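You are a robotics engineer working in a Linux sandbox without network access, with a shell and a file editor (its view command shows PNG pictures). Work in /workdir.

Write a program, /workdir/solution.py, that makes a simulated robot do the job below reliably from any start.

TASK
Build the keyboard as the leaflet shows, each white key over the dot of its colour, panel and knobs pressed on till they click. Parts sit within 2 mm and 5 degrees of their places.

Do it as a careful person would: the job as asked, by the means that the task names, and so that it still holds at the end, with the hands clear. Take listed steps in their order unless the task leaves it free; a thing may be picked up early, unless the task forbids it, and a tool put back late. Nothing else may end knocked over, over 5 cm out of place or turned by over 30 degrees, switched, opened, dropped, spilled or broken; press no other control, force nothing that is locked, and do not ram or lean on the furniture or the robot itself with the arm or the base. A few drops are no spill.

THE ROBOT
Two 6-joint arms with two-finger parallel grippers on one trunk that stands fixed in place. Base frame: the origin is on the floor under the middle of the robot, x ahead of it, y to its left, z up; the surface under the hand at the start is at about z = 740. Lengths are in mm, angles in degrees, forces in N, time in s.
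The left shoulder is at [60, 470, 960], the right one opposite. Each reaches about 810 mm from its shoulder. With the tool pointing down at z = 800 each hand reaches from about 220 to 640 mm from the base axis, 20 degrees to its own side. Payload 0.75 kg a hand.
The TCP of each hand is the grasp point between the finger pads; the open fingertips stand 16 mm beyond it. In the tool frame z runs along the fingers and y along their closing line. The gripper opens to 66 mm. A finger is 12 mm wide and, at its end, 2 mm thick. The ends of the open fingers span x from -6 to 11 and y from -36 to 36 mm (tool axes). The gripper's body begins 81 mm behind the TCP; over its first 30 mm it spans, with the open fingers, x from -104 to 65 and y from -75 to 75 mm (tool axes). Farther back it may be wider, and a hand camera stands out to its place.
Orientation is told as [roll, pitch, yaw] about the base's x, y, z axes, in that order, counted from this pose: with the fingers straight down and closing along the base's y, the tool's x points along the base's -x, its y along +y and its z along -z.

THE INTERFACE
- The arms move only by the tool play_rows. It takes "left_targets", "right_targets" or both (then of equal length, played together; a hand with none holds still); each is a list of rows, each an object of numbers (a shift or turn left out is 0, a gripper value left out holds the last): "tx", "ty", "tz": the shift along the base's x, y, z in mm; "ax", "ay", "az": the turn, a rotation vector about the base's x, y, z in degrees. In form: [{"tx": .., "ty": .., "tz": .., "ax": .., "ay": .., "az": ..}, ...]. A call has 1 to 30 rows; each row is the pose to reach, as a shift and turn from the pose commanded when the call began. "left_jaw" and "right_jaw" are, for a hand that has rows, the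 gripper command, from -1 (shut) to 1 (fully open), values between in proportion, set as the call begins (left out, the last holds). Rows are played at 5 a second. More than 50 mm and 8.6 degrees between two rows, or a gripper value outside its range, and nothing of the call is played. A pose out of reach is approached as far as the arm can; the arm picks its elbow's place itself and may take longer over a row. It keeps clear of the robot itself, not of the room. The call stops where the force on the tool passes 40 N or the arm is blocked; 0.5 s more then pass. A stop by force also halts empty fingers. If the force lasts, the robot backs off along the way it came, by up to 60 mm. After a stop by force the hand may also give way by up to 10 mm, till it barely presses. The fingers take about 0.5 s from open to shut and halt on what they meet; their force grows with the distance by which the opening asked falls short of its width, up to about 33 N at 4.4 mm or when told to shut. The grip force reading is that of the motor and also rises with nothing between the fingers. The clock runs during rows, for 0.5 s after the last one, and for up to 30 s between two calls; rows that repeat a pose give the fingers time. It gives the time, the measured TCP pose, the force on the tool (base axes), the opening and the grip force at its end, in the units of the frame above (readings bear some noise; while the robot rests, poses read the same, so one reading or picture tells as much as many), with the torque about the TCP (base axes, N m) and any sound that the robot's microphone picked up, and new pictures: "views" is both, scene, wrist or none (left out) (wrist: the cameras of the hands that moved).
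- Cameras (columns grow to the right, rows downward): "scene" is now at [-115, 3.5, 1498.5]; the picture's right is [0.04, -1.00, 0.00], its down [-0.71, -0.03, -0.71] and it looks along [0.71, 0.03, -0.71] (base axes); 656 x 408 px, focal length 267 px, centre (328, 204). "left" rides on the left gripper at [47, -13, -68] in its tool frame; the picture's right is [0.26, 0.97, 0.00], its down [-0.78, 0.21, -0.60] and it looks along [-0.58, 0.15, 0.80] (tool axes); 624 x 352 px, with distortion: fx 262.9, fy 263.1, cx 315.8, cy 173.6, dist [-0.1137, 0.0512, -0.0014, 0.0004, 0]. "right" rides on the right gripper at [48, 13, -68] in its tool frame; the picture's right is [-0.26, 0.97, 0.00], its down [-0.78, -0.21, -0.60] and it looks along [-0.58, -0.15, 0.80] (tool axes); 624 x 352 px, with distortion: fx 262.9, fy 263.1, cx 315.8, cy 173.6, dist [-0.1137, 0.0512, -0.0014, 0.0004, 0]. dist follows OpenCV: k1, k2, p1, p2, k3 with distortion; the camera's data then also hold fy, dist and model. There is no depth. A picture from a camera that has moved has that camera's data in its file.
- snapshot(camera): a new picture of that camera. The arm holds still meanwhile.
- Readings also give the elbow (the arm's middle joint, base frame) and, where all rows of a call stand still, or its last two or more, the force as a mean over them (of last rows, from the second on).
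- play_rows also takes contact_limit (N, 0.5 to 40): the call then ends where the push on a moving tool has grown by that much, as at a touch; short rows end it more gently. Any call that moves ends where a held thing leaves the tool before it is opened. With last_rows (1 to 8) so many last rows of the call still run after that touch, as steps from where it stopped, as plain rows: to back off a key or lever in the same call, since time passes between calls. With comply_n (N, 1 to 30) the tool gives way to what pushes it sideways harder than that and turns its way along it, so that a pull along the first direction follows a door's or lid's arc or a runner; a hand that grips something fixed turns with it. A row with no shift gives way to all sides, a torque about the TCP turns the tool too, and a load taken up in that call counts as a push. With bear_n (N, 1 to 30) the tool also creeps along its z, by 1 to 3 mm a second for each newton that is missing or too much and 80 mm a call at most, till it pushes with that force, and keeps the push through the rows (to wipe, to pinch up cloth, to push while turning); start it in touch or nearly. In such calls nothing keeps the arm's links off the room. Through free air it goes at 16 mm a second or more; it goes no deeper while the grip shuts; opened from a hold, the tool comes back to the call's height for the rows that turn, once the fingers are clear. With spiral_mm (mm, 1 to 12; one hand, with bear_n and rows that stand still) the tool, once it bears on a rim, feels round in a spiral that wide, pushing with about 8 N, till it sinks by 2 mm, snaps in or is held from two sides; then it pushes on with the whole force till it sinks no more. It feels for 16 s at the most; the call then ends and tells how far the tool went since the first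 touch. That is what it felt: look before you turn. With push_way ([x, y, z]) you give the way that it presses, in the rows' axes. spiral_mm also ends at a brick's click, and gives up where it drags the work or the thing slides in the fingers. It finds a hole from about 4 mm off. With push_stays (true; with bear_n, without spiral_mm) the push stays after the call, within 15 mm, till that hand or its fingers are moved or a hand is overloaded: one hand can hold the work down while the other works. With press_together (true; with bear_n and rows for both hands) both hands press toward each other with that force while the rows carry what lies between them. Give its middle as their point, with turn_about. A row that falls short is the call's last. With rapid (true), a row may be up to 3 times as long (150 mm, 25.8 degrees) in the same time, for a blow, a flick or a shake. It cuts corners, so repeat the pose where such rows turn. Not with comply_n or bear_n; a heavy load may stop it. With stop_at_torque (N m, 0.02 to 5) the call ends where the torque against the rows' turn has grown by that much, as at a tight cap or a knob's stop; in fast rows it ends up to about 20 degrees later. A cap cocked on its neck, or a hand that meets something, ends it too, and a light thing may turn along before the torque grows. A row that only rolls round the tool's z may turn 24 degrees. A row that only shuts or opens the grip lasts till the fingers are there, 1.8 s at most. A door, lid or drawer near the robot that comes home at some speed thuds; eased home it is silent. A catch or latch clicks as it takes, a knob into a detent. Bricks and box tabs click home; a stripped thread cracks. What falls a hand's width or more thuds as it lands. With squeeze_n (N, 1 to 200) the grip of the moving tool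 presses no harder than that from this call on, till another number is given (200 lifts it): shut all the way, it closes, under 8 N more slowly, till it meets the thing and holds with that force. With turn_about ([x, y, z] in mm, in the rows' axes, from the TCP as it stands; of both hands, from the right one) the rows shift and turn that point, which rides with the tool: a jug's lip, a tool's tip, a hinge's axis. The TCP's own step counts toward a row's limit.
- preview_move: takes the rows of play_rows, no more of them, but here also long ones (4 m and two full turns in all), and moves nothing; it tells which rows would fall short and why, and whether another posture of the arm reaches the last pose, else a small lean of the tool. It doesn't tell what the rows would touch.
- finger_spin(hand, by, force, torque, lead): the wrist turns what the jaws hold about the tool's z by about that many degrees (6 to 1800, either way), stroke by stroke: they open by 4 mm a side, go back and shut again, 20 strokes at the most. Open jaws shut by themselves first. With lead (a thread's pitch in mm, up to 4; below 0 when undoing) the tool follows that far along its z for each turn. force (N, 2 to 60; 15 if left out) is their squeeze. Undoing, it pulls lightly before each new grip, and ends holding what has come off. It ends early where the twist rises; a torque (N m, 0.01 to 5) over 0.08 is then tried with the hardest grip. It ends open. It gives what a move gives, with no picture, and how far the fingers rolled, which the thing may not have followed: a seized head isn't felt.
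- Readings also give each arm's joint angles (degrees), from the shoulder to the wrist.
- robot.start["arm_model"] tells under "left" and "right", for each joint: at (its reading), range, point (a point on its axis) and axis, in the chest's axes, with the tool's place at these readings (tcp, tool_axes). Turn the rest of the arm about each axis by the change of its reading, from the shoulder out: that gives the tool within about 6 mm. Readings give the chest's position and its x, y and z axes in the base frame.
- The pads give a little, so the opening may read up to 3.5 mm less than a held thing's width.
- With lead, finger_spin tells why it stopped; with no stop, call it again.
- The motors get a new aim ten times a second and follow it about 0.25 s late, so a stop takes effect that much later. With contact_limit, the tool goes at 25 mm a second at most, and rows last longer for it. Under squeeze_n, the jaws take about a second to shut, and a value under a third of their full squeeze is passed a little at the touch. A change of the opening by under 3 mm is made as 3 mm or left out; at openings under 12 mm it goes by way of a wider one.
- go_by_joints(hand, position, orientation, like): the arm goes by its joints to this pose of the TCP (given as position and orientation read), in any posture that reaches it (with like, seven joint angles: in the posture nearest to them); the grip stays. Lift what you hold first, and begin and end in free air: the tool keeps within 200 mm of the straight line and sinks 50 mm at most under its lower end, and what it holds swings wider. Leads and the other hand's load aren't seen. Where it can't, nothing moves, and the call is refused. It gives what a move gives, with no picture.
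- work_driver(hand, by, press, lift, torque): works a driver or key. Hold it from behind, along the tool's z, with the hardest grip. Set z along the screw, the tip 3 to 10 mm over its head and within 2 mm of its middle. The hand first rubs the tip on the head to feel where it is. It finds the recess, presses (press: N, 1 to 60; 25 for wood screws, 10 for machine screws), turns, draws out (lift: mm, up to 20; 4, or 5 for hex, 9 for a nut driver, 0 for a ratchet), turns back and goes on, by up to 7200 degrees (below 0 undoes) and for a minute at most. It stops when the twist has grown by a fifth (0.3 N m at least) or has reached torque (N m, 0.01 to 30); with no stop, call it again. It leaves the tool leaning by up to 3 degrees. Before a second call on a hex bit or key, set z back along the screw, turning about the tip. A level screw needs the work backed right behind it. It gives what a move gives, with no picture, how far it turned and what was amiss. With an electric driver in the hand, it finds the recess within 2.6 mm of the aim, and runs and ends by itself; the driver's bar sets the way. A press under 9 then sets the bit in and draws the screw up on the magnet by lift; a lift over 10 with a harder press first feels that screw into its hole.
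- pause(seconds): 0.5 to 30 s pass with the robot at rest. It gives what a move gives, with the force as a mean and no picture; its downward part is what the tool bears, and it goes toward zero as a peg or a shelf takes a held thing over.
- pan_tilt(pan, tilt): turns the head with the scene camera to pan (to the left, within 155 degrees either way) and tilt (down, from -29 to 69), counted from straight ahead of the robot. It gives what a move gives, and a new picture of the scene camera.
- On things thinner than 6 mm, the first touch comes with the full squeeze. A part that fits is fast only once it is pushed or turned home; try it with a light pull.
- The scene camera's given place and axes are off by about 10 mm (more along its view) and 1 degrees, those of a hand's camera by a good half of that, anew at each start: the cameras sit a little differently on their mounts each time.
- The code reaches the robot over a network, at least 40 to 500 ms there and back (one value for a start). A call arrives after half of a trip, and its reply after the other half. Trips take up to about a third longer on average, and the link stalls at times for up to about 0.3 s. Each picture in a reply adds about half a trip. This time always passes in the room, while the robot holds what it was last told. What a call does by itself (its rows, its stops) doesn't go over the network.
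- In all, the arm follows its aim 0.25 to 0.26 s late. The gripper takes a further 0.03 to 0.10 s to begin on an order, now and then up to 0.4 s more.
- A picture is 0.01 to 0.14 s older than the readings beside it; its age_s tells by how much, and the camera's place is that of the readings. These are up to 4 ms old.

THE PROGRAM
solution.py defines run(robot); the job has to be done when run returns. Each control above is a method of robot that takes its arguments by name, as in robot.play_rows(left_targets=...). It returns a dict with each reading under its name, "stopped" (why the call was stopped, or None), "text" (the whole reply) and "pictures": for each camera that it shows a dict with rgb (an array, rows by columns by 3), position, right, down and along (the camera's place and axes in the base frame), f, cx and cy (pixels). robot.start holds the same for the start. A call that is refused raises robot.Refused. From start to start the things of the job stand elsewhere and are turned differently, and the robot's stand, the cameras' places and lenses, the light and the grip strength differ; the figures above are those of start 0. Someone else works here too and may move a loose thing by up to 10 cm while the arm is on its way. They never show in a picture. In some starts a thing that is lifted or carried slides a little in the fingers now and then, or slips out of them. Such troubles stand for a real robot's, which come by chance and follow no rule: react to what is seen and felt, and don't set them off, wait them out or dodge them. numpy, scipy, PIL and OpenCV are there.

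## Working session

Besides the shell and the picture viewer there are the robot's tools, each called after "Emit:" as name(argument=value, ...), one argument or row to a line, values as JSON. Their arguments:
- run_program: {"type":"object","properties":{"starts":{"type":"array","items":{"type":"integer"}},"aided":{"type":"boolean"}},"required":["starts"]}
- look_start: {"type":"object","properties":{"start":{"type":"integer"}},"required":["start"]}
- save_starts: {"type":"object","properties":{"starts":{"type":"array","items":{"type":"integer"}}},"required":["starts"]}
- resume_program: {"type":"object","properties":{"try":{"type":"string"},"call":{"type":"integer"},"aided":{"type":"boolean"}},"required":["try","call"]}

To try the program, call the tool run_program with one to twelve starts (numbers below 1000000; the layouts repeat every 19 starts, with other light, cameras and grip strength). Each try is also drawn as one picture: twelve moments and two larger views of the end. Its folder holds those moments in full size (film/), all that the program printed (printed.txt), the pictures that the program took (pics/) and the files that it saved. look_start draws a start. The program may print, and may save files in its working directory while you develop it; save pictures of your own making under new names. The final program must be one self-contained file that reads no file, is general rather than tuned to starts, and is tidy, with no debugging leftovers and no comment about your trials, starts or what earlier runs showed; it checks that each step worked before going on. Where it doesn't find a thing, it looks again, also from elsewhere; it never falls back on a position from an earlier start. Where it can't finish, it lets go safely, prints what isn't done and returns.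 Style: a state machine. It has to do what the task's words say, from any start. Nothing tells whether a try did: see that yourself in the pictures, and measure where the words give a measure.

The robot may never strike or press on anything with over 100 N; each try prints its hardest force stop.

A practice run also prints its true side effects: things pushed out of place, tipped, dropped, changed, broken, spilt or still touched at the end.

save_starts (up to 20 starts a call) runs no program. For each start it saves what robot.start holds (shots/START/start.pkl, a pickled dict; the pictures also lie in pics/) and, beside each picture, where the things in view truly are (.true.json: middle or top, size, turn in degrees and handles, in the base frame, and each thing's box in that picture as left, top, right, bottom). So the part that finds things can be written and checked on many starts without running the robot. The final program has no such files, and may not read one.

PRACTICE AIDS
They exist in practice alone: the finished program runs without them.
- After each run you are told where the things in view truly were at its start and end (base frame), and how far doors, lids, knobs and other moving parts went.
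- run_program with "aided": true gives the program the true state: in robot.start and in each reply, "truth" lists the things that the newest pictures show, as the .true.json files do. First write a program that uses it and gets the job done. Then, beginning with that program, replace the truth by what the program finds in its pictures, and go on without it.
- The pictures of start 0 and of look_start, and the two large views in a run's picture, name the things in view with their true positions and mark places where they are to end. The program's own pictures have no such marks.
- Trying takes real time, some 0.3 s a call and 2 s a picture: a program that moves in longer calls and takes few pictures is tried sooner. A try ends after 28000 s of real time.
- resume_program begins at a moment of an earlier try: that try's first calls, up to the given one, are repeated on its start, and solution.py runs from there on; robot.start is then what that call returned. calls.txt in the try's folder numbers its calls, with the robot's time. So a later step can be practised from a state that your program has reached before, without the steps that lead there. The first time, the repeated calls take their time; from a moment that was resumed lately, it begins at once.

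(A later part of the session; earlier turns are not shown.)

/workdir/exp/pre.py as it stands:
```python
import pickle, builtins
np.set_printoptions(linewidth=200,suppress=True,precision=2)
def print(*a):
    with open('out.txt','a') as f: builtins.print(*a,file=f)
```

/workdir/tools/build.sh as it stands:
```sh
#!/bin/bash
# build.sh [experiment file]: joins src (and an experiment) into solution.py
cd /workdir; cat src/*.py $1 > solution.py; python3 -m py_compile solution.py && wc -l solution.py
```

```bash
cd /workdir && cat src/80_builder.py
```

```text
# ---------------------------------------------------------------- the state machine

LOOK_AXES = np.array([turn('z', yaw) @ turn('x', roll) @ hand_axes(0, lean) for yaw in range(-180, 180, 15)
                      for roll in (-26, -13, 0, 13, 26) for lean in (-15, 0, 13, 27, 42)])
TOUCH_AXES = np.array([hand_axes(yaw, lean) for yaw in range(0, 360, 15) for lean in range(0, 43, 7)])
CASE_SIGHTS = ((-150, 40, 210), (-90, 10, 190), (0, -10, 190), (-30, 20, 230), (-120, 45, 150), (150, 40, 170))
SURVEY = [(-75, 0), (-50, -165), (-50, -290), (-30, -410), (130, -410), (130, -290), (140, -165), (190, 10),
          (150, 215), (130, 335), (120, 460), (-50, 460), (-50, 335), (-60, 200)]
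# Aims of successive tries, along and across the fingers: they fall a little short, as a touch makes the hand slide ahead.
PECKS = [(-0.5, 0), (-0.6, 0), (-1.3, 0), (0.2, 0), (-0.5, -0.7), (-0.5, 0.7), (-2, 0), (1, 0)]
# How far a part may sit from where it was pinched: along, across and in depth, then turned about these.
PLAY = {STRIP: (2, 0.2, 1.1, 0.1, 0.6, 0.8), WHEEL: (2, 0.2, 0.1, 0.1, 0.06, 0.8), KNOB: (2, 0.2, 0.6, 0.3, 0.45, 0.8)}
# The case may be pulled this far toward the robot, and no nearer to it than this.
MAX_PULL, NEAREST_CASE = 36.0, 390.0
MAX_TRIES, MAX_STOPS = 24, 14


class Load:
    """A part in the fingers. `held` is its pose in the tool's frame."""

    def __init__(self, thing, grip, tool):
        self.shape, self.sure, self.site, self.width = thing.shape, thing.sure, grip['site'], grip['width']
        self.origin = thing.pose
        self.fits, self.skewed = np.isfinite(grip['fitting']) and grip['cost'] < SKEWED, grip['cost'] >= SKEWED
        self.about_site = (STRIP_CLOSE_UP if self.shape is STRIP else self.shape).moved(inv(self.site))
        seen = inv(tool) @ thing.pose @ self.site
        square = Rotation.align_vectors([(0, np.sign(seen[1, 1]), 0)], [seen[:3, 1]])[0].as_matrix()
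        self.guesses = [frame(seen[:3, 3] * (1, 0, 1), square @ seen[:3, :3])] + [seen @ shift(y=-seen[1, 3] * seen[1, 1])] * int(self.skewed)
        self.held = self.guesses[0] @ inv(self.site)

    def measure(self, view, tool, may_slide=True):
        """Finds how the part sits in the fingers: as it was taken, or slid a little since."""
        sights = [(view, self.about_site, ())]
        firm = np.array((6, 1.5, 2, 1, 4, 2.5) if self.skewed else PLAY.get(self.shape, (2, 0.2, 0.6, 0.3, 1.5, 0.8)))
        loose = np.maximum(firm, (8, 0, 2.5, 0, 2.5 if self.shape is KNOB else 8, 0))
        best = max((best_fit(sights, tool @ guess, firm, firm * 0.6, 6) for guess in self.guesses), key=lambda fit: fit.merit)
        if best.share < 0.75 or best.ends < 0.6:
            latest = best_fit(sights, tool @ self.held @ self.site, firm, firm * 0.6, 4)
            slid = best_fit(sights, tool @ self.guesses[0], loose, loose * 0.6, 16)
            likely = may_slide and slid.share > 0.45 and norm(slid.pose[:3, 3] - latest.pose[:3, 3]) < (12 if self.skewed else 6)
            best = max(((best, 1), (latest, 0.92), (slid, 0.83 * likely)), key=lambda pair: pair[0].merit * pair[1])[0]
        if best.share > 0.35:
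            self.held = inv(tool) @ best.pose @ inv(self.site)


class Builder:
    """Each state does one thing, checks it, and returns the state that follows."""

    def __init__(self, robot):
        self.robot, self.steps = robot, list(STEPS)
        self.arms = [Arm(robot, side) for side in ('left', 'right')]
        self.arm, self.random = self.arms[1], np.random.default_rng(0)
        self.bench = self.case = self.slot = self.thing = self.grip = self.plan = self.search = self.views = None
        self.tries = self.rummages = self.pecks = self.presses = self.stops = self.clicks = 0
        self.placed = self.drawn = False

    def run(self):
        state = self.calibrate
        while state is not None:
            try:
                state = state()
            except (Blocked, self.robot.Refused) as trouble:
                print('stopped:', trouble)
                self.stops += 1
                state = self.back_off if self.stops < MAX_STOPS else self.give_up if self.stops < MAX_STOPS + 4 else None

    @property
    def step(self):
        return self.steps[0]

    @property
    def clicked(self):
        return sum(arm.clicks for arm in self.arms) > self.clicks

    def use(self, arm):
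        self.arms[1 - self.arms.index(arm)].park()
        self.arm = arm

    def look(self, target, distance, slant=5.0, along=None, arm=None, near=None, whim=0.0):
        """A view of a point from about that far and that slant, and across a given line."""
        relief, offers = Relief(self.bench), []
        for other in self.arms if arm is None else [arm]:
            tools, rays = other.looking(target, distance, LOOK_AXES)
            costs = relief.cost(other, tools, [OPEN], 35) + np.abs(np.degrees(np.arccos(-rays[:, 2])) - slant) / 12
            costs += np.abs(other.solve(tools) - (other.joints if near is None else near)).max(1) / 100 + 0.5 * (other is not self.arm)
            costs += whim * self.random.random(len(costs))
            if along is not None:
                costs += 2 * np.abs(tools[:, :3, 1] @ along) + 3 * np.abs(rays @ along)
            offers.append((costs.min(), other, tools[costs.argmin()]))
        cost, arm, tool = min(offers, key=lambda offer: offer[0])
        if np.isinf(cost):
            return self.look(target, distance + 40, slant, along) if distance < 450 else self.arm.view()
        self.use(arm)
        arm.travel(tool, width=OPEN, rest=2, views='wrist')
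        return arm.view()

    # -------- getting ready

    def calibrate(self):
        """Finds the case, and from it and the fingers how the cameras and joints really stand."""
        for arm in self.arms:
            arm.park()
        for pan, tilt in ((0, 48), (-20, 42), (20, 42), (0, 35)):
            picture = self.robot.pan_tilt(pan=pan, tilt=tilt)['pictures']['scene']
            case = spot_case(View(picture, frame(picture['position'], np.c_[picture['right'], picture['down'], picture['along']])))
            if case is not None:
                break
        else:
            return self.give_up
        calibration = Calibration(self.arms, case)
        for arm in self.arms:
            self.use(arm)
            if not (self.find_mount(arm, case[0, 3] + 64) and self.sight_case(arm, calibration) >= 4):
                return self.give_up
        self.bench = Bench(calibration.case)
        return self.survey

    def find_mount(self, arm, x):
        for y in (330, 200, 420):
            spot = np.array([x, -y * arm.sign, MAT_Z])
            axes = hand_axes(heading(spot - arm.shoulder) - 90 * arm.sign, 10)
            arm.travel(arm.looking(spot, 230, axes)[0], width=OPEN, views='wrist')
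            views = [arm.view()]
            for width in (42, 22):
                arm.grip(width, 3, views='wrist')
                views.append(arm.view())
            if fit_mount(arm, views):
                return True
        return False

    def sight_case(self, arm, calibration):
        """Looks at the case from several postures. Tells in how many it was found."""
        count = 0
        for k, (yaw, lean, distance) in enumerate(CASE_SIGHTS * 2):
            if k >= len(CASE_SIGHTS) <= count + 1:
                break
            middle = apply(calibration.case, (64, 23, 15))
            way = heading(middle - arm.shoulder)
            tools = np.array([arm.looking(middle, distance + 40 * (k >= len(CASE_SIGHTS)), turn('z', way) @ turn('y', -back)
                                          @ hand_axes(yaw * arm.sign, lean))[0] for back in range(0, 50, 4)])
            tools = tools[arm.strain(tools, 20) < 1]
            if len(tools):
                arm.travel(tools[0], width=OPEN, rest=2, views='wrist')
                view = arm.view()
                fit = fit_case_from_afar(view, calibration.case)
                if fit.share > 0.45:
                    calibration.add(arm, view, fit)
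                    calibration.solve()
                    count += 1
        return count

    def survey(self):
        for x, y in SURVEY:
            self.bench.observe(self.look(apply(self.bench.mat, (x, y, 0)), 320))
        visited = [self.arm.tool[:3, 3]]
        while len(visited) < 14:
            places = [place for place in self.bench.doubts() if all(norm(place - old) > 45 for old in visited)]
            if not places:
                break
            visited.append(min(places, key=lambda place: norm(place - visited[-1])))
            self.bench.observe(self.look(visited[-1], 185, 15))
        return self.next_step

    # -------- finding and taking a part

    def next_step(self):
        self.thing, self.search, self.placed, self.bench.failed = None, None, False, []
        self.tries = self.rummages = self.stops = 0
        return self.choose if self.steps else self.finish

    def candidates(self):
        things = [thing for thing in self.bench.things if thing.shape is self.step.shape and thing.sure]
        return things or [thing for thing in self.bench.things if not thing.sure and self.step.shape in WHITE_KEYS]

    def choose(self):
        """Picks the part and the arm. Of like parts, one that has fallen or lies awkwardly goes first."""
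        self.tries += 1
        if self.tries > MAX_TRIES:
            return self.give_up
        offers = [(*Planner(self.arms, self.bench, self.step, thing).first_grip(), thing) for thing in self.candidates()]
        if not self.drawn and any((grip is None or grip['cost'] > SKEWED + 7) and self.bench.behind_case(thing.middle)
                                  for _, _, grip, thing in offers):
            return self.draw_case
        offers = [offer for offer in offers if np.isfinite(offer[0])]
        if not offers:
            return self.find
        _, arm, self.grip, self.thing = min(offers, key=lambda offer: (
            offer[0] - 100 * (offer[0] > SKEWED) - 200 * offer[3].fallen - 5 * offer[3].rank + 0.4 * (offer[1] is not self.arm)))
        self.use(arm)
        return self.inspect

    def reach_for(self, point, tip, width):
        """Turns to the arm that can best put a point of its fingertips on a point of the case. Gives the tool's pose."""
        tools, relief = shift(*point) @ TOUCH_AXES @ shift(*np.negative(tip)), Relief(self.bench)
        costs = [relief.cost(arm, shift(z=1) @ tools, [width]) + 4 * (1 + tools[:, 2, 2]) + (arm is not self.arm)
                 + np.abs(arm.solve(tools) - arm.joints).max(1) / 150 + arm.solve(tools)[:, 1].clip(58) / 4 for arm in self.arms]
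        which, k = np.unravel_index(np.argmin(costs), np.shape(costs))
        if np.isinf(costs[which][k]):
            raise Blocked('out of reach')
        self.use(self.arms[which])
        return tools[k]

    def draw_case(self):
        """Pulls the case a little toward the robot by a bare shaft, to make room for a hand behind it."""
        bench, self.drawn = self.bench, True
        front = np.array([(CASE.low[0] - gap, y, MAT_LEVEL) for gap in range(4, 50, 2) for y in np.linspace(CASE.low[1], CASE.high[1], 60)])
        gaps = CASE.low[0] - front[Relief(bench).room(apply(bench.case, front)) < -1, 0]
        pull = min(gaps.min(initial=99) - 6, MAX_PULL, bench.case[0, 3] - NEAREST_CASE)
        if pull < 10:
            return self.choose
        y = SHAFTS[1 + (bench.missing.count(KNOB) < 2)]
        above = shift(z=14) @ self.reach_for(apply(bench.case, (128, y, 38.5)), TIP, 26)
        arm = self.arm
        arm.poise(above, lead=arm.route(shift(z=15) @ above), width=26)
        arm.sink(above, 14)
        arm.grip(0, 5)
        start = arm.tool
        try:
            for length in (10, pull) if 1.5 < arm.width < 10 else ():
                arm.line(shift(*-length * bench.case[:3, 0]) @ start, 3.0, learn=0, rest=2)
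                if norm(arm.tool[:2, 3] - start[:2, 3]) < 2:
                    break
        finally:
            bench.move_case(shift(*(apply(arm.tool, TIP) - apply(start, TIP))) @ bench.case)
            arm.grip(26, 3)
        arm.line(shift(z=32) @ arm.tool, 8.0, learn=0)
        return self.locate_case

    def locate_case(self):
        """Looks where the case has got to."""
        for attempt in range(3):
            view = self.look(apply(self.bench.case, (64, 23, 15)), 230, 15, whim=attempt)
            fit = fit_case_from_afar(view, self.bench.case)
            self.case = fit.pose if fit.share > 0.3 else self.bench.case
            if self.find_case(view, []):
                self.bench.move_case(self.case)
                break
        return self.choose

    def places_to_search(self):
        """Places and distances to look from; None stands for the inside of the case."""
        for _ in range(2):
            if self.thing is not None:
                yield self.thing.middle, 300
                if self.bench.by_case(self.thing.middle):
                    yield None, None
                yield self.thing.middle, 300
            yield from [(thing.middle, 200) for thing in self.candidates()]
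            yield from [(place, 190) for place in self.bench.odd_places()[:6]]
            yield from [(apply(self.bench.mat, (*self.random.normal(point, 25), 0)), 280) for point in SURVEY]
            yield None, None
            yield from [(place, 160) for place in self.bench.odd_places()[:6]]

    def find(self):
        """Looks again: where the part was, at patches that nothing explains, then everywhere."""
        self.search = self.search or self.places_to_search()
        for place, distance in self.search:
            if place is None:
                return self.rummage
            self.bench.observe(self.look(place, distance, 15, whim=2))
            if self.candidates():
                return self.choose
        return self.give_up

    def rummage(self):
        """Looks into the case from four sides for a part that has fallen there. In the end a faint trace will do."""
        bench, views = self.bench, []
        shape, sure = (self.step.shape, True) if self.thing is None else (self.thing.shape, self.thing.sure)
        bench.things = [thing for thing in bench.things if not thing.fallen]
        self.tries, self.rummages, self.placed, self.case = self.tries + 1, self.rummages + 1, False, bench.case
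        for x, y in ((15, -45), (110, -45), (110, 90), (15, 90)):
            view = self.look(apply(bench.case, (x, y, 15)), 220, 20, whim=1.5)
            if self.anchor(view, []):
                views.append(view)
        if len(views) > 1:
            slots = self.step.slots[:2 * (shape is self.step.shape)]
            fit = Rummage(bench, shape, views).find(bench.case @ slots)
            found = fit.share > 0.4 and fit.ends > 0.25 or self.rummages % 3 == 0 and fit.share > 0.2
            for slot in slots:
                if found and self.rummages < 5 and seating(shape, inv(bench.case @ slot) @ fit.pose)[0] < 2 and fit.pose[2, 2] > 0.95:
                    self.slot, self.placed = slot, True
< truncated lines 282-308 >
...      return self.rummage
        planned = thing.pose @ self.grip['pose']
        if not self.replan(thing):
            return self.choose
        if norm(untwist(inv(planned) @ thing.pose @ self.grip['pose'])[3:]) > 12:
            arm.travel(shift(z=30) @ thing.pose @ self.grip['pose'], width=self.grip['opening'])
        return self.pick

    def replan(self, thing):
        """Plans the grip anew for a thing that was seen better. Tells whether it is still this arm's job."""
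        cost, arm, self.grip = Planner(self.arms, self.bench, self.step, thing).first_grip(self.arm, self.thing.pose @ self.grip['pose'])
        self.thing = thing
        return arm is self.arm and np.isfinite(cost)

    def close_on(self, arm, thing, grip):
        """Sinks onto a thing and shuts the fingers. Tells whether they hold it."""
        up = (thing.pose @ grip['site'])[:3, 2]
        start = shift(*11 * up) @ thing.pose @ grip['pose']
        arm.poise(start, -up, width=grip['opening'])
        arm.sink(start, 11, -up)
        load = Load(thing, grip, arm.tool)
        arm.grip(0, 5)
        if grip['width'] - 5 < arm.width < grip['width'] + (8 if load.skewed else 3):
            arm.load = load
        else:
            arm.grip(grip['opening'], 3)
        return arm.load is not None

    def pick(self):
        arm, thing = self.arm, self.thing
        if self.close_on(arm, thing, self.grip):
            self.bench.take(thing)
        else:
            self.bench.failed.append((arm, self.grip['pose']))
        arm.line(shift(z=32) @ arm.tool, 8.0, learn=0, rest=2, views='wrist' if arm.load else 'none')
        if arm.load is None:
            return self.rummage if thing.fallen else self.choose
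        arm.load.measure(arm.view(), arm.tool)
        return self.carry

    # -------- with a part in the fingers

    def planner(self):
        load = self.arm.load
        return Planner(self.arms, self.bench, self.step, Thing(load.shape, self.arm.tool @ load.held, 1, load.sure))

    def carry(self):
        """Decides where the part goes from this grip: to its place, to a better spot, or to the other hand."""
        arm, load = self.arm, self.arm.load
        if not arm.holding:
            return self.lost
        planner, grip = self.planner(), inv(load.held)
        if load.fits and load.sure and load.shape is self.step.shape:
            cost, slot, _ = planner.placing(arm, self.step.slots)
            if np.isfinite(cost):
                self.slot = self.step.slots[int(slot)]
                return self.approach
            self.bench.failed.append((arm, grip))
        self.plan = planner.staging(arm, grip, load.width, *planner.good_spots())[1]
        if self.plan is not None:
            return self.stage
        upright = load.site[2, 2] > 0.7
        if load.shape is not KNOB and not (upright and load.skewed):
            cost, *self.plan = planner.hand_over(arm, grip, load.width)
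            if np.isfinite(cost):
                return self.hand_over
        self.plan = self.any_spot()
        return self.stage

    def any_spot(self):
        """Some place to lay the part down: a free spot on the mat, or else where it came from."""
        arm, load, planner = self.arm, self.arm.load, self.planner()
        for tip in RIGHTING * int(load.shape is KNOB and load.site[2, 2] < 0.7) + (0,):
            spot = planner.staging(arm, inv(load.held), load.width, *planner.spots_as_held(load.site, tip))[1]
            if spot is not None:
                return spot
        return load.origin

    def stage(self):
        """Lays the part on the mat, to be taken again. The spot counts as a bad one till that has worked."""
        arm, load = self.arm, self.arm.load
        above = shift(z=26) @ self.plan @ inv(load.held)
        self.bench.bad_spots.append(self.plan[:3, 3])
        arm.poise(above, lead=arm.route(shift(z=10) @ above))
        lag = arm.sink(above, 26) if arm.holding else 0
        if not arm.holding:
            return self.lost
        if lag > 9 and self.tries < MAX_TRIES:
            self.tries += 2
            arm.line(above, learn=0)
            return self.carry
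        self.bench.bad_spots.pop()
        self.let_go(arm, 12)
        self.thing = Thing(load.shape, self.bench.settled(load.shape, self.plan, 25)[0], 0.75, load.sure, 200)
        self.bench.things.append(self.thing)
        arm.line(shift(z=30) @ arm.tool, learn=0)
        return self.choose

    def let_go(self, arm, gap):
        arm.grip(min(arm.load.width + gap, OPEN), 3)
        arm.load = None

    def hand_over(self):
        giver, taker = self.arm, self.arms[1 - self.arms.index(self.arm)]
        load, (pose, grip) = giver.load, self.plan
        giver.travel(pose @ inv(load.held), rest=2, views='wrist')
        if not giver.holding:
            return self.lost
        load.measure(giver.view(), giver.tool)
        pose = giver.tool @ load.held
        ready = shift(*35 * (pose @ grip['site'])[:3, 2]) @ pose @ grip['pose']
        afar = ready @ shift(z=-70) if np.isfinite(taker.strain(ready @ shift(z=-70), 0)) else ready
        taker.follow(taker.route(afar) + taker.straight(afar, ready, 15.0), rest=2, width=OPEN * 0.7, views='wrist')
        view = taker.view()
        giver.mask_fingers(view)
        fit = best_fit([(view, load.shape, ())], pose, (3, 3, 3, 2, 2, 2), (2, 2, 2, 1, 1, 1), 10)
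        if not self.close_on(taker, Thing(load.shape, fit.pose if fit.share > 0.4 else pose, 1, load.sure, square=False), grip):
            taker.line(ready)
            taker.line(afar)
            taker.park()
            self.bench.failed.append((taker, grip['pose']))
            self.tries += 2
            return self.carry if self.tries < MAX_TRIES else self.give_up
        self.let_go(giver, 12)
        giver.line(giver.tool @ shift(z=-70))
        self.use(taker)
        taker.load.origin = load.origin
        taker.grip(0, 1, views='wrist')
        taker.load.fits = False
        taker.load.measure(taker.view(), taker.tool)
        return self.carry

    def lost(self):
        """The part has left the fingers: it is looked for under the hand, then in the case if that is near."""
        load, known = self.arm.load, len(self.bench.things)
        self.thing = Thing(load.shape, shift(*self.arm.tool[:2, 3], MAT_Z), 0, load.sure)
        self.arm.load, self.search = None, None
        self.bench.observe(self.look(self.thing.middle, 300, 15))
        return self.rummage if len(self.bench.things) <= known and self.bench.by_case(self.thing.middle) else self.choose

    # -------- fitting a part

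    def goal(self, height, aside=(0, 0)):
        """The tool's pose with the part over its slot, moved level by `aside` along and across the fingers."""
        tool = self.case @ self.slot @ shift(z=height) @ inv(self.arm.load.held)
        across = tool[:3, 1]
        return shift(*aside[0] * np.cross(across, DOWNWARD) + aside[1] * across) @ tool

    def find_case(self, view, others):
        """Measures the case in a close view, and notes it if it has been moved. Tells whether it was found."""
        case = self.bench.fit_case(view, self.case, others)
        if case is not None:
            self.case = case
            if norm(apply(case, CASE_BASE.corners)[:, :2] - apply(self.bench.case, CASE_BASE.corners)[:, :2]).max() > 4:
                self.bench.move_case(case)
        return case is not None

    def anchor(self, view, others):
        """Corrects a view's pose by the case that it shows. Tells whether the case was found."""
        found = self.find_case(view, others)
        if found:
            view.pose = self.bench.case @ inv(self.case) @ view.pose
        return found

    def sight(self):
        """Measures the held part and the case in one picture. Tells whether the case was found.

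        Over its black well the wheel shows too faintly to tell of a slide.
        """
        arm, view = self.arm, self.arm.view()
        arm.load.measure(view, arm.tool, arm.load.shape is not WHEEL)
        return self.find_case(view, [(arm.load.shape, arm.tool @ arm.load.held)])

    def approach(self):
        arm, self.case = self.arm, self.bench.case
        self.pecks, self.presses, self.clicks = 0, 0, sum(arm.clicks for arm in self.arms)
        arm.travel(self.goal(self.step.entry + 10), rest=2, views='wrist')
        if not arm.holding:
            return self.lost
        return self.peck if self.sight() else self.relocate

    def relocate(self):
        """The case isn't where it was: it is looked for from higher up."""
        arm = self.arm
        self.tries += 2
        arm.line(shift(z=60) @ arm.tool, rest=2, views='wrist')
        view = arm.view()
        view.free[view.paint(np.zeros_like(view.free), arm.load.shape, arm.tool @ arm.load.held) > 0] = 0
        fit = fit_case_from_afar(view, self.bench.case)
        if fit.share > 0.35 and norm(untwist(inv(self.bench.case) @ fit.pose)) > 4:
            self.bench.move_case(fit.pose)
        else:
            self.bench.failed.append((arm, inv(arm.load.held)))
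            arm.load.fits = False
        return self.carry

    def peck(self):
        """Lowers the part a little way onto its pins; the depth that it reaches tells whether they went in."""
        arm, step, load = self.arm, self.step, self.arm.load
        cost, _, release = self.planner().placing(arm, [self.slot])
        if np.isinf(cost) or self.pecks == len(PECKS):
            self.bench.failed.append((arm, inv(load.held)))
            load.fits = False
            return self.carry
        goal, probe = self.goal(step.entry, PECKS[self.pecks]), max(release, step.meet - 4.5)
        arm.poise(goal)
        lag = arm.sink(goal, step.entry - probe, views='wrist')
        self.pecks += 1
        for depth in (probe, release):
            if not arm.holding:
                return self.lost
            self.sight()
            aside, rise = seating(step.shape, inv(self.case @ self.slot) @ arm.tool @ load.held)
            if not self.clicked and (lag > 2.5 or rise > max((depth + step.meet) / 2 + 0.3, step.meet - 3.6) or aside > step.leeway):
                break
            rest = 0 if self.clicked or depth == release else max(min(rise, probe + lag) - release, 0)
            if rest > 0.5:
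                arm.deepen(rest, views='wrist' if rest > 3 else 'none')
            if rest <= 3:
                return self.release
        arm.line(shift(z=step.entry - min(rise, probe + lag) + 10) @ arm.tool, 6.0, learn=0)
        return self.peck

    def release(self):
        arm = self.arm
        self.let_go(arm, 7)
        self.placed = True
        arm.line(shift(z=32) @ arm.tool, 8.0, learn=0)
        return self.press if self.step.forces and not self.clicked else self.check

    def bear(self, arm, forces):
        """Presses harder and harder till something clicks, steering against any drift, then eases off."""
        start = arm.tool
        try:
            for force in forces:
                drift = apply(arm.tool, TIP) - apply(start, TIP)
                if self.clicked or norm(drift[:2]) > 5:
                    break
                arm.press(shift(*-drift[:2]) @ start, force)
        except Blocked:
            pass
        arm.press(arm.tool, 0)

    def press(self):
        """Presses the part home with the shut fingertips."""
        step, slot = self.step, self.case @ self.slot
        points = PRESS_POINTS.get(step.shape, [step.shape.middle[:2]])
        point = apply(slot, (*points[self.presses % len(points)], step.shape.high[2]))
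        self.presses += 1
        above = shift(z=step.meet) @ self.reach_for(point, (-0.6, 0, TIP[2]), 0)
        arm = self.arm
        arm.poise(above, lead=arm.route(shift(z=20) @ above), width=0)
        arm.sink(above, step.meet)
        self.bear(arm, step.forces or (4,))
        arm.line(shift(z=30) @ arm.tool, 8.0, learn=0)
        return self.press if step.forces and not self.clicked and self.presses % 3 else self.check

    def check(self):
        """Looks whether the part sits in its place: from where the hand is, and in doubt from other sides."""
        step, self.views = self.step, []
        self.arm.grip(OPEN, 3, views='wrist')
        for attempt in range(3):
            view = self.arm.view() if not attempt else self.look(
                apply(self.case @ self.slot, step.shape.middle), 150, 35, self.case[:3, :3] @ longest(step.shape), whim=1.5)
            if self.anchor(view, [(step.shape, self.case @ self.slot)]):
                self.views.append(view)
                seated = self.bench.seated(self.views, step.shape, self.slot)
                if (self.clicked or seated and attempt) if step.forces else seated:
                    return self.done
        return self.done if step.forces and self.clicked else self.mend if self.views else self.rummage

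    def done(self):
        self.bench.install(self.step.shape, self.slot)
        print(self.steps.pop(0).name, 'is in its place')
        return self.next_step

    def mend(self):
        """A part that stands high on its pins is pressed down; one that lies astray is taken up again."""
        step, slot = self.step, self.bench.case @ self.slot
        sights = [(view, step.shape, self.bench.surroundings(self.bench.case)) for view in self.views]
        spread = freedom(step.shape, self.slot, 5, 8, 8, 5)
        fit = best_fit(sights, shift(z=step.meet / 2) @ slot, spread, spread * 0.6, 30, (8, 5, 4, 3))
        aside, rise = seating(step.shape, inv(slot) @ fit.pose)
        self.search, self.thing = None, Thing(step.shape, fit.pose, fit.share, fallen=True)
        if fit.share < 0.35 or aside > 2.5:
            return self.rummage
        if self.presses < (6 if step.forces else 1):
            return self.press
        if rise < (6 if step.forces else 2):
            return self.done
        self.placed = False
        self.bench.things.append(self.thing)
        return self.choose

    # -------- ending

    def back_off(self):
        """After a stop: up and away from whatever was met."""
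        arm = self.arm
        if self.bench is None:
            return self.calibrate
        if self.grip is not None:
            self.bench.failed.append((arm, self.grip['pose']))
        if arm.load is not None and not arm.holding:
            return self.lost
        arm.line(arm.lifted(arm.tool), learn=0)
        if self.placed:
            return self.check
        if arm.load is not None:
            return self.carry
        return self.choose if self.steps else self.finish

    def give_up(self):
        print('not done:', ', '.join(step.name for step in self.steps))
        if self.arm.holding:
            self.plan = self.any_spot()
            self.stage()
        return self.finish

    def finish(self):
        for arm in sorted(self.arms, key=lambda arm: arm is not self.arm):
            arm.park()


def run(robot):
    Builder(robot).run()
```

```bash
cd /workdir && tools/build.sh "exp/pre.py exp/dev.py"
```

```text
2374 solution.py
```

Emit:
run_program(
  starts=[181,182,183,184,185,186,187,188,189],
)

```text
start 181: the program ran to its end; ended at 1837 s after 592 calls; force stops 0; side effects: none; picture: runs/030_start181/film.png
truly, at the start (base frame, mm): red dot piano key middle [455.0, 170.0, 757.0], turned -93.0 degrees; black piano key middle [587.0, 55.0, 762.0], turned -88.0 degrees; orange dot piano key middle [482.0, -335.0, 757.0], turned 99.0 degrees; black piano key middle [587.0, 98.0, 762.0], turned -92.0 degrees; yellow dot piano key middle [426.0, -24.0, 757.0], turned 17.0 degrees; green dot piano key middle [488.0, -439.0, 757.0], turned 84.0 degrees; black piano key middle [587.0, 141.0, 762.0], turned -91.0 degrees; teal dot piano key middle [455.0, 225.0, 757.0], turned -93.0 degrees; black piano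 key middle [472.0, 313.0, 753.0], turned 48.0 degrees; blue dot piano key middle [541.0, -530.0, 748.0], turned 130.0 degrees; black piano key middle [570.0, 208.0, 762.0], turned 116.0 degrees; purple dot piano key middle [455.0, 115.0, 757.0], turned -87.0 degrees; pink dot piano key middle [455.0, -280.0, 757.0], turned -89.0 degrees; contact strip middle [680.0, -360.0, 761.0], turned -90.0 degrees; modulation wheel middle [595.0, -430.0, 771.0], turned -90.0 degrees; control panel middle [677.0, 140.0, 761.0], turned -90.0 degrees
truly, at the end (base frame, mm): red dot piano key middle [539.0, -49.0, 777.0], turned -90.0 degrees; black piano key middle [565.0, -127.0, 782.0], turned -90.0 degrees; orange dot piano key middle [540.0, -72.0, 777.0], turned -90.0 degrees; black piano key middle [565.0, -85.0, 782.0], turned -90.0 degrees; yellow dot piano key middle [539.0, -96.0, 777.0], turned -90.0 degrees; green dot piano key middle [540.0, -118.0, 777.0], turned -90.0 degrees; black piano key middle [564.0, -58.0, 782.0], turned -90.0 degrees; teal dot piano key middle [540.0, -142.0, 777.0], turned -90.0 degrees; black piano key middle [564.0, -154.0, 782.0], turned -90.0 degrees; blue dot piano key middle [539.0, -166.0, 777.0], turned -90.0 degrees; black piano key middle [564.0, -181.0, 782.0], turned -90.0 degrees; purple dot piano key middle [539.0, -189.0, 777.0], turned -90.0 degrees; pink dot piano key middle [539.0, -213.0, 777.0], turned -90.0 degrees; modulation wheel middle [525.0, -7.0, 783.0], turned -90.0 degrees; control panel middle [610.0, -131.0, 791.0], turned -90.0 degrees; ribbed knob middle [619.0, -191.0, 805.0], turned 147.0 degrees

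start 182: the program ran to its end; ended at 1683 s after 615 calls; force stops 0; side effects: none; picture: runs/030_start182/film.png
truly, at the start (base frame, mm): red dot piano key middle [528.0, 350.0, 748.0], turned -97.0 degrees; black piano key middle [620.0, -10.0, 762.0], turned 1.0 degrees; orange dot piano key middle [349.0, -279.0, 757.0], turned -77.0 degrees; black piano key middle [537.0, 148.0, 762.0], turned -92.0 degrees; yellow dot piano key middle [405.0, 110.0, 757.0], turned -87.0 degrees; green dot piano key middle [379.0, -455.0, 754.0], turned -65.0 degrees; black piano key middle [516.0, 197.0, 762.0], turned -123.0 degrees; teal dot piano key middle [405.0, 275.0, 757.0], turned -93.0 degrees; black piano key middle [378.0, 235.0, 762.0], turned -89.0 degrees; blue dot piano key middle [472.0, -333.0, 757.0], turned -176.0 degrees; black piano key middle [520.0, 255.0, 762.0], turned -111.0 degrees; purple dot piano key middle [405.0, 165.0, 757.0], turned -87.0 degrees; pink dot piano key middle [405.0, -230.0, 757.0], turned -89.0 degrees; contact strip middle [630.0, -310.0, 761.0], turned -90.0 degrees; modulation wheel middle [544.0, -380.0, 771.0], turned -90.0 degrees; control panel middle [627.0, 190.0, 761.0], turned -90.0 degrees
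truly, at the end (base frame, mm): red dot piano key middle [473.0, -4.0, 777.0], turned -95.0 degrees; black piano key middle [496.0, -16.0, 782.0], turned -95.0 degrees; orange dot piano key middle [470.0, -28.0, 777.0], turned -95.0 degrees; black piano key middle [494.0, -44.0, 782.0], turned -95.0 degrees; yellow dot piano key middle [469.0, -51.0, 777.0], turned -95.0 degrees; green dot piano key middle [466.0, -75.0, 777.0], turned -95.0 degrees; black piano key middle [485.0, -138.0, 782.0], turned -95.0 degrees; teal dot piano key middle [464.0, -98.0, 777.0], turned -95.0 degrees; black piano key middle [490.0, -85.0, 782.0], turned -95.0 degrees; blue dot piano key middle [462.0, -121.0, 777.0], turned -95.0 degrees; black piano key middle [488.0, -112.0, 782.0], turned -95.0 degrees; purple dot piano key middle [460.0, -145.0, 777.0], turned -95.0 degrees; pink dot piano key middle [458.0, -168.0, 777.0], turned -95.0 degrees; modulation wheel middle [462.0, 36.0, 783.0], turned -95.0 degrees; control panel middle [535.0, -93.0, 791.0], turned -95.0 degrees; ribbed knob middle [539.0, -153.0, 805.0], turned -57.0 degrees

start 183: the program ran to its end; ended at 1507 s after 536 calls; force stops 0; side effects: none; picture: runs/030_start183/film.png
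truly, at the start (base frame, mm): red dot piano key middle [405.0, 220.0, 757.0], turned -93.0 degrees; black piano key middle [325.0, -67.0, 762.0], turned 69.0 degrees; orange dot piano key middle [405.0, -285.0, 757.0], turned -90.0 degrees; black piano key middle [537.0, 148.0, 762.0], turned -92.0 degrees; yellow dot piano key middle [330.0, 78.0, 757.0], turned -34.0 degrees; green dot piano key middle [427.0, -416.0, 757.0], turned -71.0 degrees; black piano key middle [538.0, 191.0, 762.0], turned -91.0 degrees; teal dot piano key middle [405.0, 275.0, 757.0], turned -93.0 degrees; black piano key middle [466.0, 403.0, 753.0], turned -162.0 degrees; blue dot piano key middle [405.0, -340.0, 757.0], turned -90.0 degrees; black piano key middle [521.0, 296.0, 762.0], turned 147.0 degrees; purple dot piano key middle [405.0, 165.0, 757.0], turned -87.0 degrees; pink dot piano key middle [405.0, -230.0, 757.0], turned -89.0 degrees; contact strip middle [630.0, -310.0, 761.0], turned -90.0 degrees; modulation wheel middle [545.0, -380.0, 771.0], turned -90.0 degrees; control panel middle [627.0, 190.0, 761.0], turned -90.0 degrees
truly, at the end (base frame, mm): red dot piano key middle [489.0, -2.0, 777.0], turned -90.0 degrees; black piano key middle [514.0, -11.0, 782.0], turned -90.0 degrees; orange dot piano key middle [489.0, -26.0, 777.0], turned -90.0 degrees; black piano key middle [513.0, -108.0, 782.0], turned -90.0 degrees; yellow dot piano key middle [489.0, -49.0, 777.0], turned -90.0 degrees; green dot piano key middle [489.0, -73.0, 777.0], turned -90.0 degrees; black piano key middle [513.0, -81.0, 782.0], turned -90.0 degrees; teal dot piano key middle [489.0, -96.0, 777.0], turned -90.0 degrees; black piano key middle [513.0, -135.0, 782.0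], turned -90.0 degrees; blue dot piano key middle [489.0, -119.0, 777.0], turned -90.0 degrees; black piano key middle [514.0, -40.0, 782.0], turned -90.0 degrees; purple dot piano key middle [489.0, -143.0, 777.0], turned -90.0 degrees; pink dot piano key middle [489.0, -167.0, 777.0], turned -90.0 degrees; modulation wheel middle [474.0, 37.0, 783.0], turned -90.0 degrees; control panel middle [559.0, -84.0, 791.0], turned -90.0 degrees; ribbed knob middle [568.0, -144.0, 805.0], turned -23.0 degrees

start 184: the program ran to its end; ended at 467 s after 101 calls; force stops 0; side effects: none; picture: runs/030_start184/film.png
truly, at the start (base frame, mm): red dot piano key middle [405.0, 120.0, 757.0], turned -93.0 degrees; black piano key middle [340.0, -19.0, 762.0], turned 2.0 degrees; orange dot piano key middle [405.0, -385.0, 757.0], turned -90.0 degrees; black piano key middle [537.0, 48.0, 762.0], turned -92.0 degrees; yellow dot piano key middle [363.0, -164.0, 757.0], turned -22.0 degrees; green dot piano key middle [493.0, -498.0, 757.0], turned 179.0 degrees; black piano key middle [537.0, 91.0, 762.0], turned -91.0 degrees; teal dot piano key middle [396.0, 237.0, 748.0], turned 96.0 degrees; black piano key middle [429.0, 304.0, 753.0], turned 83.0 degrees; blue dot piano key middle [405.0, -440.0, 757.0], turned -90.0 degrees; black piano key middle [506.0, 228.0, 760.0], turned 26.0 degrees; purple dot piano key middle [405.0, 65.0, 757.0], turned -87.0 degrees; pink dot piano key middle [394.0, -552.0, 751.0], turned -89.0 degrees; contact strip middle [630.0, -410.0, 761.0], turned -90.0 degrees; modulation wheel middle [544.0, -480.0, 771.0], turned -90.0 degrees; control panel middle [627.0, 90.0, 761.0], turned -90.0 degrees
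truly, at the end (base frame, mm): red dot piano key middle [405.0, 120.0, 757.0], turned -93.0 degrees; black piano key middle [340.0, -19.0, 762.0], turned 2.0 degrees; orange dot piano key middle [405.0, -385.0, 757.0], turned -90.0 degrees; black piano key middle [537.0, 48.0, 762.0], turned -92.0 degrees; yellow dot piano key middle [363.0, -164.0, 757.0], turned -22.0 degrees; green dot piano key middle [493.0, -498.0, 757.0], turned 179.0 degrees; black piano key middle [537.0, 91.0, 762.0], turned -91.0 degrees; teal dot piano key middle [396.0, 237.0, 748.0], turned 96.0 degrees; black piano key middle [429.0, 304.0, 753.0], turned 83.0 degrees; blue dot piano key middle [405.0, -440.0, 757.0], turned -90.0 degrees; black piano key middle [506.0, 228.0, 760.0], turned 26.0 degrees; purple dot piano key middle [405.0, 65.0, 757.0], turned -87.0 degrees; pink dot piano key middle [394.0, -552.0, 751.0], turned -89.0 degrees; contact strip middle [630.0, -410.0, 761.0], turned -90.0 degrees; modulation wheel middle [544.0, -480.0, 771.0], turned -90.0 degrees; control panel middle [627.0, 90.0, 761.0], turned -90.0 degrees

start 185: the program ran to its end; ended at 1474 s after 549 calls; force stops 0; side effects: none; picture: runs/030_start185/film.png
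truly, at the start (base frame, mm): red dot piano key middle [423.0, 355.0, 757.0], turned -48.0 degrees; black piano key middle [537.0, 155.0, 762.0], turned -88.0 degrees; orange dot piano key middle [405.0, -235.0, 757.0], turned -90.0 degrees; black piano key middle [537.0, 198.0, 762.0], turned -92.0 degrees; yellow dot piano key middle [336.0, 116.0, 757.0], turned 47.0 degrees; green dot piano key middle [405.0, -345.0, 757.0], turned -89.0 degrees; black piano key middle [537.0, 241.0, 762.0], turned -91.0 degrees; teal dot piano key middle [599.0, 371.0, 752.0], turned 86.0 degrees; black piano key middle [537.0, 284.0, 762.0], turned -88.0 degrees; blue dot piano key middle [386.0, -426.0, 748.0], turned -75.0 degrees; black piano key middle [537.0, 327.0, 762.0], turned -92.0 degrees; purple dot piano key middle [405.0, 215.0, 757.0], turned -87.0 degrees; pink dot piano key middle [405.0, -180.0, 757.0], turned -89.0 degrees; contact strip middle [630.0, -260.0, 761.0], turned -90.0 degrees; modulation wheel middle [544.0, -330.0, 771.0], turned -90.0 degrees; control panel middle [627.0, 240.0, 761.0], turned -90.0 degrees
truly, at the end (base frame, mm): red dot piano key middle [489.0, 48.0, 777.0], turned -90.0 degrees; black piano key middle [513.0, -32.0, 782.0], turned -90.0 degrees; orange dot piano key middle [490.0, 24.0, 777.0], turned -90.0 degrees; black piano key middle [514.0, -58.0, 782.0], turned -90.0 degrees; yellow dot piano key middle [489.0, 1.0, 777.0], turned -90.0 degrees; green dot piano key middle [490.0, -23.0, 777.0], turned -90.0 degrees; black piano key middle [513.0, -85.0, 782.0], turned -90.0 degrees; teal dot piano key middle [489.0, -47.0, 777.0], turned -90.0 degrees; black piano key middle [514.0, 38.0, 782.0], turned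 -90.0 degrees; blue dot piano key middle [489.0, -70.0, 777.0], turned -90.0 degrees; black piano key middle [514.0, 10.0, 782.0], turned -90.0 degrees; purple dot piano key middle [489.0, -94.0, 777.0], turned -90.0 degrees; pink dot piano key middle [489.0, -117.0, 777.0], turned -90.0 degrees; modulation wheel middle [475.0, 87.0, 783.0], turned -91.0 degrees; control panel middle [559.0, -35.0, 791.0], turned -90.0 degrees; ribbed knob middle [569.0, -95.0, 805.0], turned 179.0 degrees

start 186: the program ran to its end; ended at 1491 s after 518 calls; force stops 0; side effects: none; picture: runs/030_start186/film.png
truly, at the start (base frame, mm): red dot piano key middle [405.0, 270.0, 757.0], turned -93.0 degrees; black piano key middle [388.0, 91.0, 762.0], turned -172.0 degrees; orange dot piano key middle [405.0, -235.0, 757.0], turned -90.0 degrees; black piano key middle [502.0, 201.0, 762.0], turned 165.0 degrees; yellow dot piano key middle [343.0, -71.0, 757.0], turned 158.0 degrees; green dot piano key middle [362.0, -431.0, 753.0], turned 180.0 degrees; black piano key middle [481.0, 412.0, 753.0], turned 136.0 degrees; teal dot piano key middle [386.0, 405.0, 753.0], turned 32.0 degrees; black piano key middle [537.0, 284.0, 762.0], turned -88.0 degrees; blue dot piano key middle [405.0, -290.0, 757.0], turned -90.0 degrees; black piano key middle [570.0, 406.0, 753.0], turned 86.0 degrees; purple dot piano key middle [405.0, 215.0, 757.0], turned -87.0 degrees; pink dot piano key middle [441.0, -185.0, 757.0], turned -100.0 degrees; contact strip middle [630.0, -260.0, 761.0], turned -90.0 degrees; modulation wheel middle [544.0, -330.0, 771.0], turned -90.0 degrees; control panel middle [627.0, 240.0, 761.0], turned -90.0 degrees
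truly, at the end (base frame, mm): red dot piano key middle [489.0, 49.0, 777.0], turned -90.0 degrees; black piano key middle [514.0, -57.0, 782.0], turned -89.0 degrees; orange dot piano key middle [489.0, 26.0, 777.0], turned -90.0 degrees; black piano key middle [514.0, 40.0, 782.0], turned -90.0 degrees; yellow dot piano key middle [489.0, 2.0, 777.0], turned -90.0 degrees; green dot piano key middle [489.0, -21.0, 777.0], turned -90.0 degrees; black piano key middle [513.0, 12.0, 782.0], turned -90.0 degrees; teal dot piano key middle [489.0, -45.0, 777.0], turned -90.0 degrees; black piano key middle [513.0, -30.0, 782.0], turned -90.0 degrees; blue dot piano key middle [489.0, -69.0, 777.0], turned -90.0 degrees; black piano key middle [514.0, -83.0, 782.0], turned -90.0 degrees; purple dot piano key middle [489.0, -92.0, 777.0], turned -90.0 degrees; pink dot piano key middle [489.0, -115.0, 777.0], turned -90.0 degrees; modulation wheel middle [474.0, 89.0, 783.0], turned -90.0 degrees; control panel middle [559.0, -33.0, 791.0], turned -90.0 degrees; ribbed knob middle [569.0, -93.0, 805.0], turned -6.0 degrees

start 187: the program ran to its end; ended at 1467 s after 472 calls; force stops 0; side effects: none; picture: runs/030_start187/film.png
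truly, at the start (base frame, mm): red dot piano key middle [432.0, 429.0, 748.0], turned -112.0 degrees; black piano key middle [537.0, 155.0, 762.0], turned -88.0 degrees; orange dot piano key middle [405.0, -235.0, 757.0], turned -90.0 degrees; black piano key middle [537.0, 198.0, 762.0], turned -92.0 degrees; yellow dot piano key middle [372.0, -34.0, 757.0], turned 170.0 degrees; green dot piano key middle [405.0, -345.0, 757.0], turned -89.0 degrees; black piano key middle [537.0, 241.0, 762.0], turned -91.0 degrees; teal dot piano key middle [405.0, 325.0, 757.0], turned -93.0 degrees; black piano key middle [421.0, 270.0, 762.0], turned -83.0 degrees; blue dot piano key middle [405.0, -290.0, 757.0], turned -90.0 degrees; black piano key middle [533.0, 373.0, 760.0], turned 1.0 degrees; purple dot piano key middle [405.0, 215.0, 757.0], turned -87.0 degrees; pink dot piano key middle [405.0, -180.0, 757.0], turned -89.0 degrees; contact strip middle [630.0, -260.0, 761.0], turned -90.0 degrees; modulation wheel middle [545.0, -330.0, 771.0], turned -90.0 degrees; control panel middle [627.0, 240.0, 761.0], turned -90.0 degrees
truly, at the end (base frame, mm): red dot piano key middle [489.0, 50.0, 777.0], turned -90.0 degrees; black piano key middle [513.0, 12.0, 782.0], turned -90.0 degrees; orange dot piano key middle [488.0, 27.0, 777.0], turned -90.0 degrees; black piano key middle [512.0, -29.0, 782.0], turned -90.0 degrees; yellow dot piano key middle [488.0, 3.0, 777.0], turned -90.0 degrees; green dot piano key middle [488.0, -20.0, 777.0], turned -90.0 degrees; black piano key middle [512.0, -56.0, 782.0], turned -90.0 degrees; teal dot piano key middle [488.0, -44.0, 777.0], turned -90.0 degrees; black piano key middle [513.0, -82.0, 782.0], turned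 -90.0 degrees; blue dot piano key middle [487.0, -67.0, 777.0], turned -90.0 degrees; black piano key middle [512.0, 41.0, 782.0], turned -90.0 degrees; purple dot piano key middle [487.0, -91.0, 777.0], turned -90.0 degrees; pink dot piano key middle [487.0, -114.0, 777.0], turned -90.0 degrees; modulation wheel middle [474.0, 89.0, 783.0], turned -90.0 degrees; control panel middle [558.0, -32.0, 791.0], turned -90.0 degrees; ribbed knob middle [568.0, 28.0, 805.0], turned 24.0 degrees

start 188: the program ran to its end; ended at 1579 s after 556 calls; force stops 0; side effects: none; picture: runs/030_start188/film.png
truly, at the start (base frame, mm): red dot piano key middle [447.0, 390.0, 748.0], turned 72.0 degrees; black piano key middle [355.0, 12.0, 762.0], turned -70.0 degrees; orange dot piano key middle [405.0, -285.0, 757.0], turned -90.0 degrees; black piano key middle [537.0, 148.0, 762.0], turned -92.0 degrees; yellow dot piano key middle [405.0, 110.0, 757.0], turned -87.0 degrees; green dot piano key middle [372.0, -445.0, 755.0], turned 121.0 degrees; black piano key middle [537.0, 191.0, 762.0], turned -91.0 degrees; teal dot piano key middle [380.0, 258.0, 757.0], turned 95.0 degrees; black piano key middle [607.0, 329.0, 746.0], turned 99.0 degrees; blue dot piano key middle [503.0, -279.0, 757.0], turned -168.0 degrees; black piano key middle [414.0, 209.0, 762.0], turned 106.0 degrees; purple dot piano key middle [405.0, 165.0, 757.0], turned -87.0 degrees; pink dot piano key middle [678.0, -348.0, 752.0], turned 2.0 degrees; contact strip middle [630.0, -310.0, 761.0], turned -90.0 degrees; modulation wheel middle [544.0, -380.0, 771.0], turned -90.0 degrees; control panel middle [627.0, 190.0, 761.0], turned -90.0 degrees
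truly, at the end (base frame, mm): red dot piano key middle [490.0, -1.0, 777.0], turned -90.0 degrees; black piano key middle [514.0, -39.0, 782.0], turned -90.0 degrees; orange dot piano key middle [489.0, -25.0, 777.0], turned -90.0 degrees; black piano key middle [514.0, -11.0, 782.0], turned -90.0 degrees; yellow dot piano key middle [490.0, -49.0, 777.0], turned -90.0 degrees; green dot piano key middle [489.0, -72.0, 777.0], turned -90.0 degrees; black piano key middle [514.0, -107.0, 782.0], turned -90.0 degrees; teal dot piano key middle [489.0, -96.0, 777.0], turned -90.0 degrees; black piano key middle [514.0, -135.0, 782.0], turned -90.0 degrees; blue dot piano key middle [489.0, -119.0, 777.0], turned -90.0 degrees; black piano key middle [514.0, -80.0, 782.0], turned -90.0 degrees; purple dot piano key middle [489.0, -142.0, 777.0], turned -90.0 degrees; pink dot piano key middle [489.0, -166.0, 777.0], turned -90.0 degrees; modulation wheel middle [475.0, 38.0, 783.0], turned -91.0 degrees; control panel middle [559.0, -84.0, 791.0], turned -90.0 degrees; ribbed knob middle [569.0, -24.0, 805.0], turned 15.0 degrees

start 189: the program ran to its end; ended at 1501 s after 544 calls; force stops 0; side effects: none; picture: runs/030_start189/film.png
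truly, at the start (base frame, mm): red dot piano key middle [341.0, 275.0, 757.0], turned 100.0 degrees; black piano key middle [487.0, 155.0, 762.0], turned -88.0 degrees; orange dot piano key middle [412.0, -242.0, 757.0], turned 101.0 degrees; black piano key middle [487.0, 198.0, 762.0], turned -92.0 degrees; yellow dot piano key middle [250.0, 118.0, 751.0], turned 176.0 degrees; green dot piano key middle [355.0, -345.0, 757.0], turned -89.0 degrees; black piano key middle [482.0, 434.0, 753.0], turned -89.0 degrees; teal dot piano key middle [355.0, 325.0, 757.0], turned -93.0 degrees; black piano key middle [535.0, 385.0, 753.0], turned -61.0 degrees; blue dot piano key middle [355.0, -290.0, 757.0], turned -90.0 degrees; black piano key middle [325.0, 387.0, 758.0], turned 48.0 degrees; purple dot piano key middle [355.0, 215.0, 757.0], turned -87.0 degrees; pink dot piano key middle [302.0, -172.0, 757.0], turned -170.0 degrees; contact strip middle [580.0, -260.0, 761.0], turned -90.0 degrees; modulation wheel middle [494.0, -330.0, 771.0], turned -90.0 degrees; control panel middle [577.0, 240.0, 761.0], turned -90.0 degrees
truly, at the end (base frame, mm): red dot piano key middle [438.0, 51.0, 777.0], turned -90.0 degrees; black piano key middle [464.0, 42.0, 782.0], turned -90.0 degrees; orange dot piano key middle [438.0, 28.0, 777.0], turned -90.0 degrees; black piano key middle [463.0, 13.0, 782.0], turned -90.0 degrees; yellow dot piano key middle [439.0, 5.0, 777.0], turned -90.0 degrees; green dot piano key middle [439.0, -19.0, 777.0], turned -90.0 degrees; black piano key middle [463.0, -81.0, 782.0], turned -90.0 degrees; teal dot piano key middle [439.0, -42.0, 777.0], turned -90.0 degrees; black piano key middle [463.0, -54.0, 782.0], turned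 -90.0 degrees; blue dot piano key middle [439.0, -66.0, 777.0], turned -90.0 degrees; black piano key middle [463.0, -27.0, 782.0], turned -90.0 degrees; purple dot piano key middle [439.0, -90.0, 777.0], turned -90.0 degrees; pink dot piano key middle [439.0, -113.0, 777.0], turned -90.0 degrees; contact strip middle [463.0, -31.0, 763.0], turned -90.0 degrees; modulation wheel middle [424.0, 92.0, 783.0], turned -90.0 degrees; control panel middle [509.0, -31.0, 791.0], turned -90.0 degrees
```

```bash
cd /workdir; for s in 181 182 183 184 185 186 187 188 189; do echo $s $(grep -c "is in its place" runs/030_start$s/printed.txt); done; cat runs/030_start184/printed.txt | tail -60 | cut -c1-220
```

```text
181 0
182 0
183 0
184 0
185 0
186 0
187 0
188 0
189 0
```

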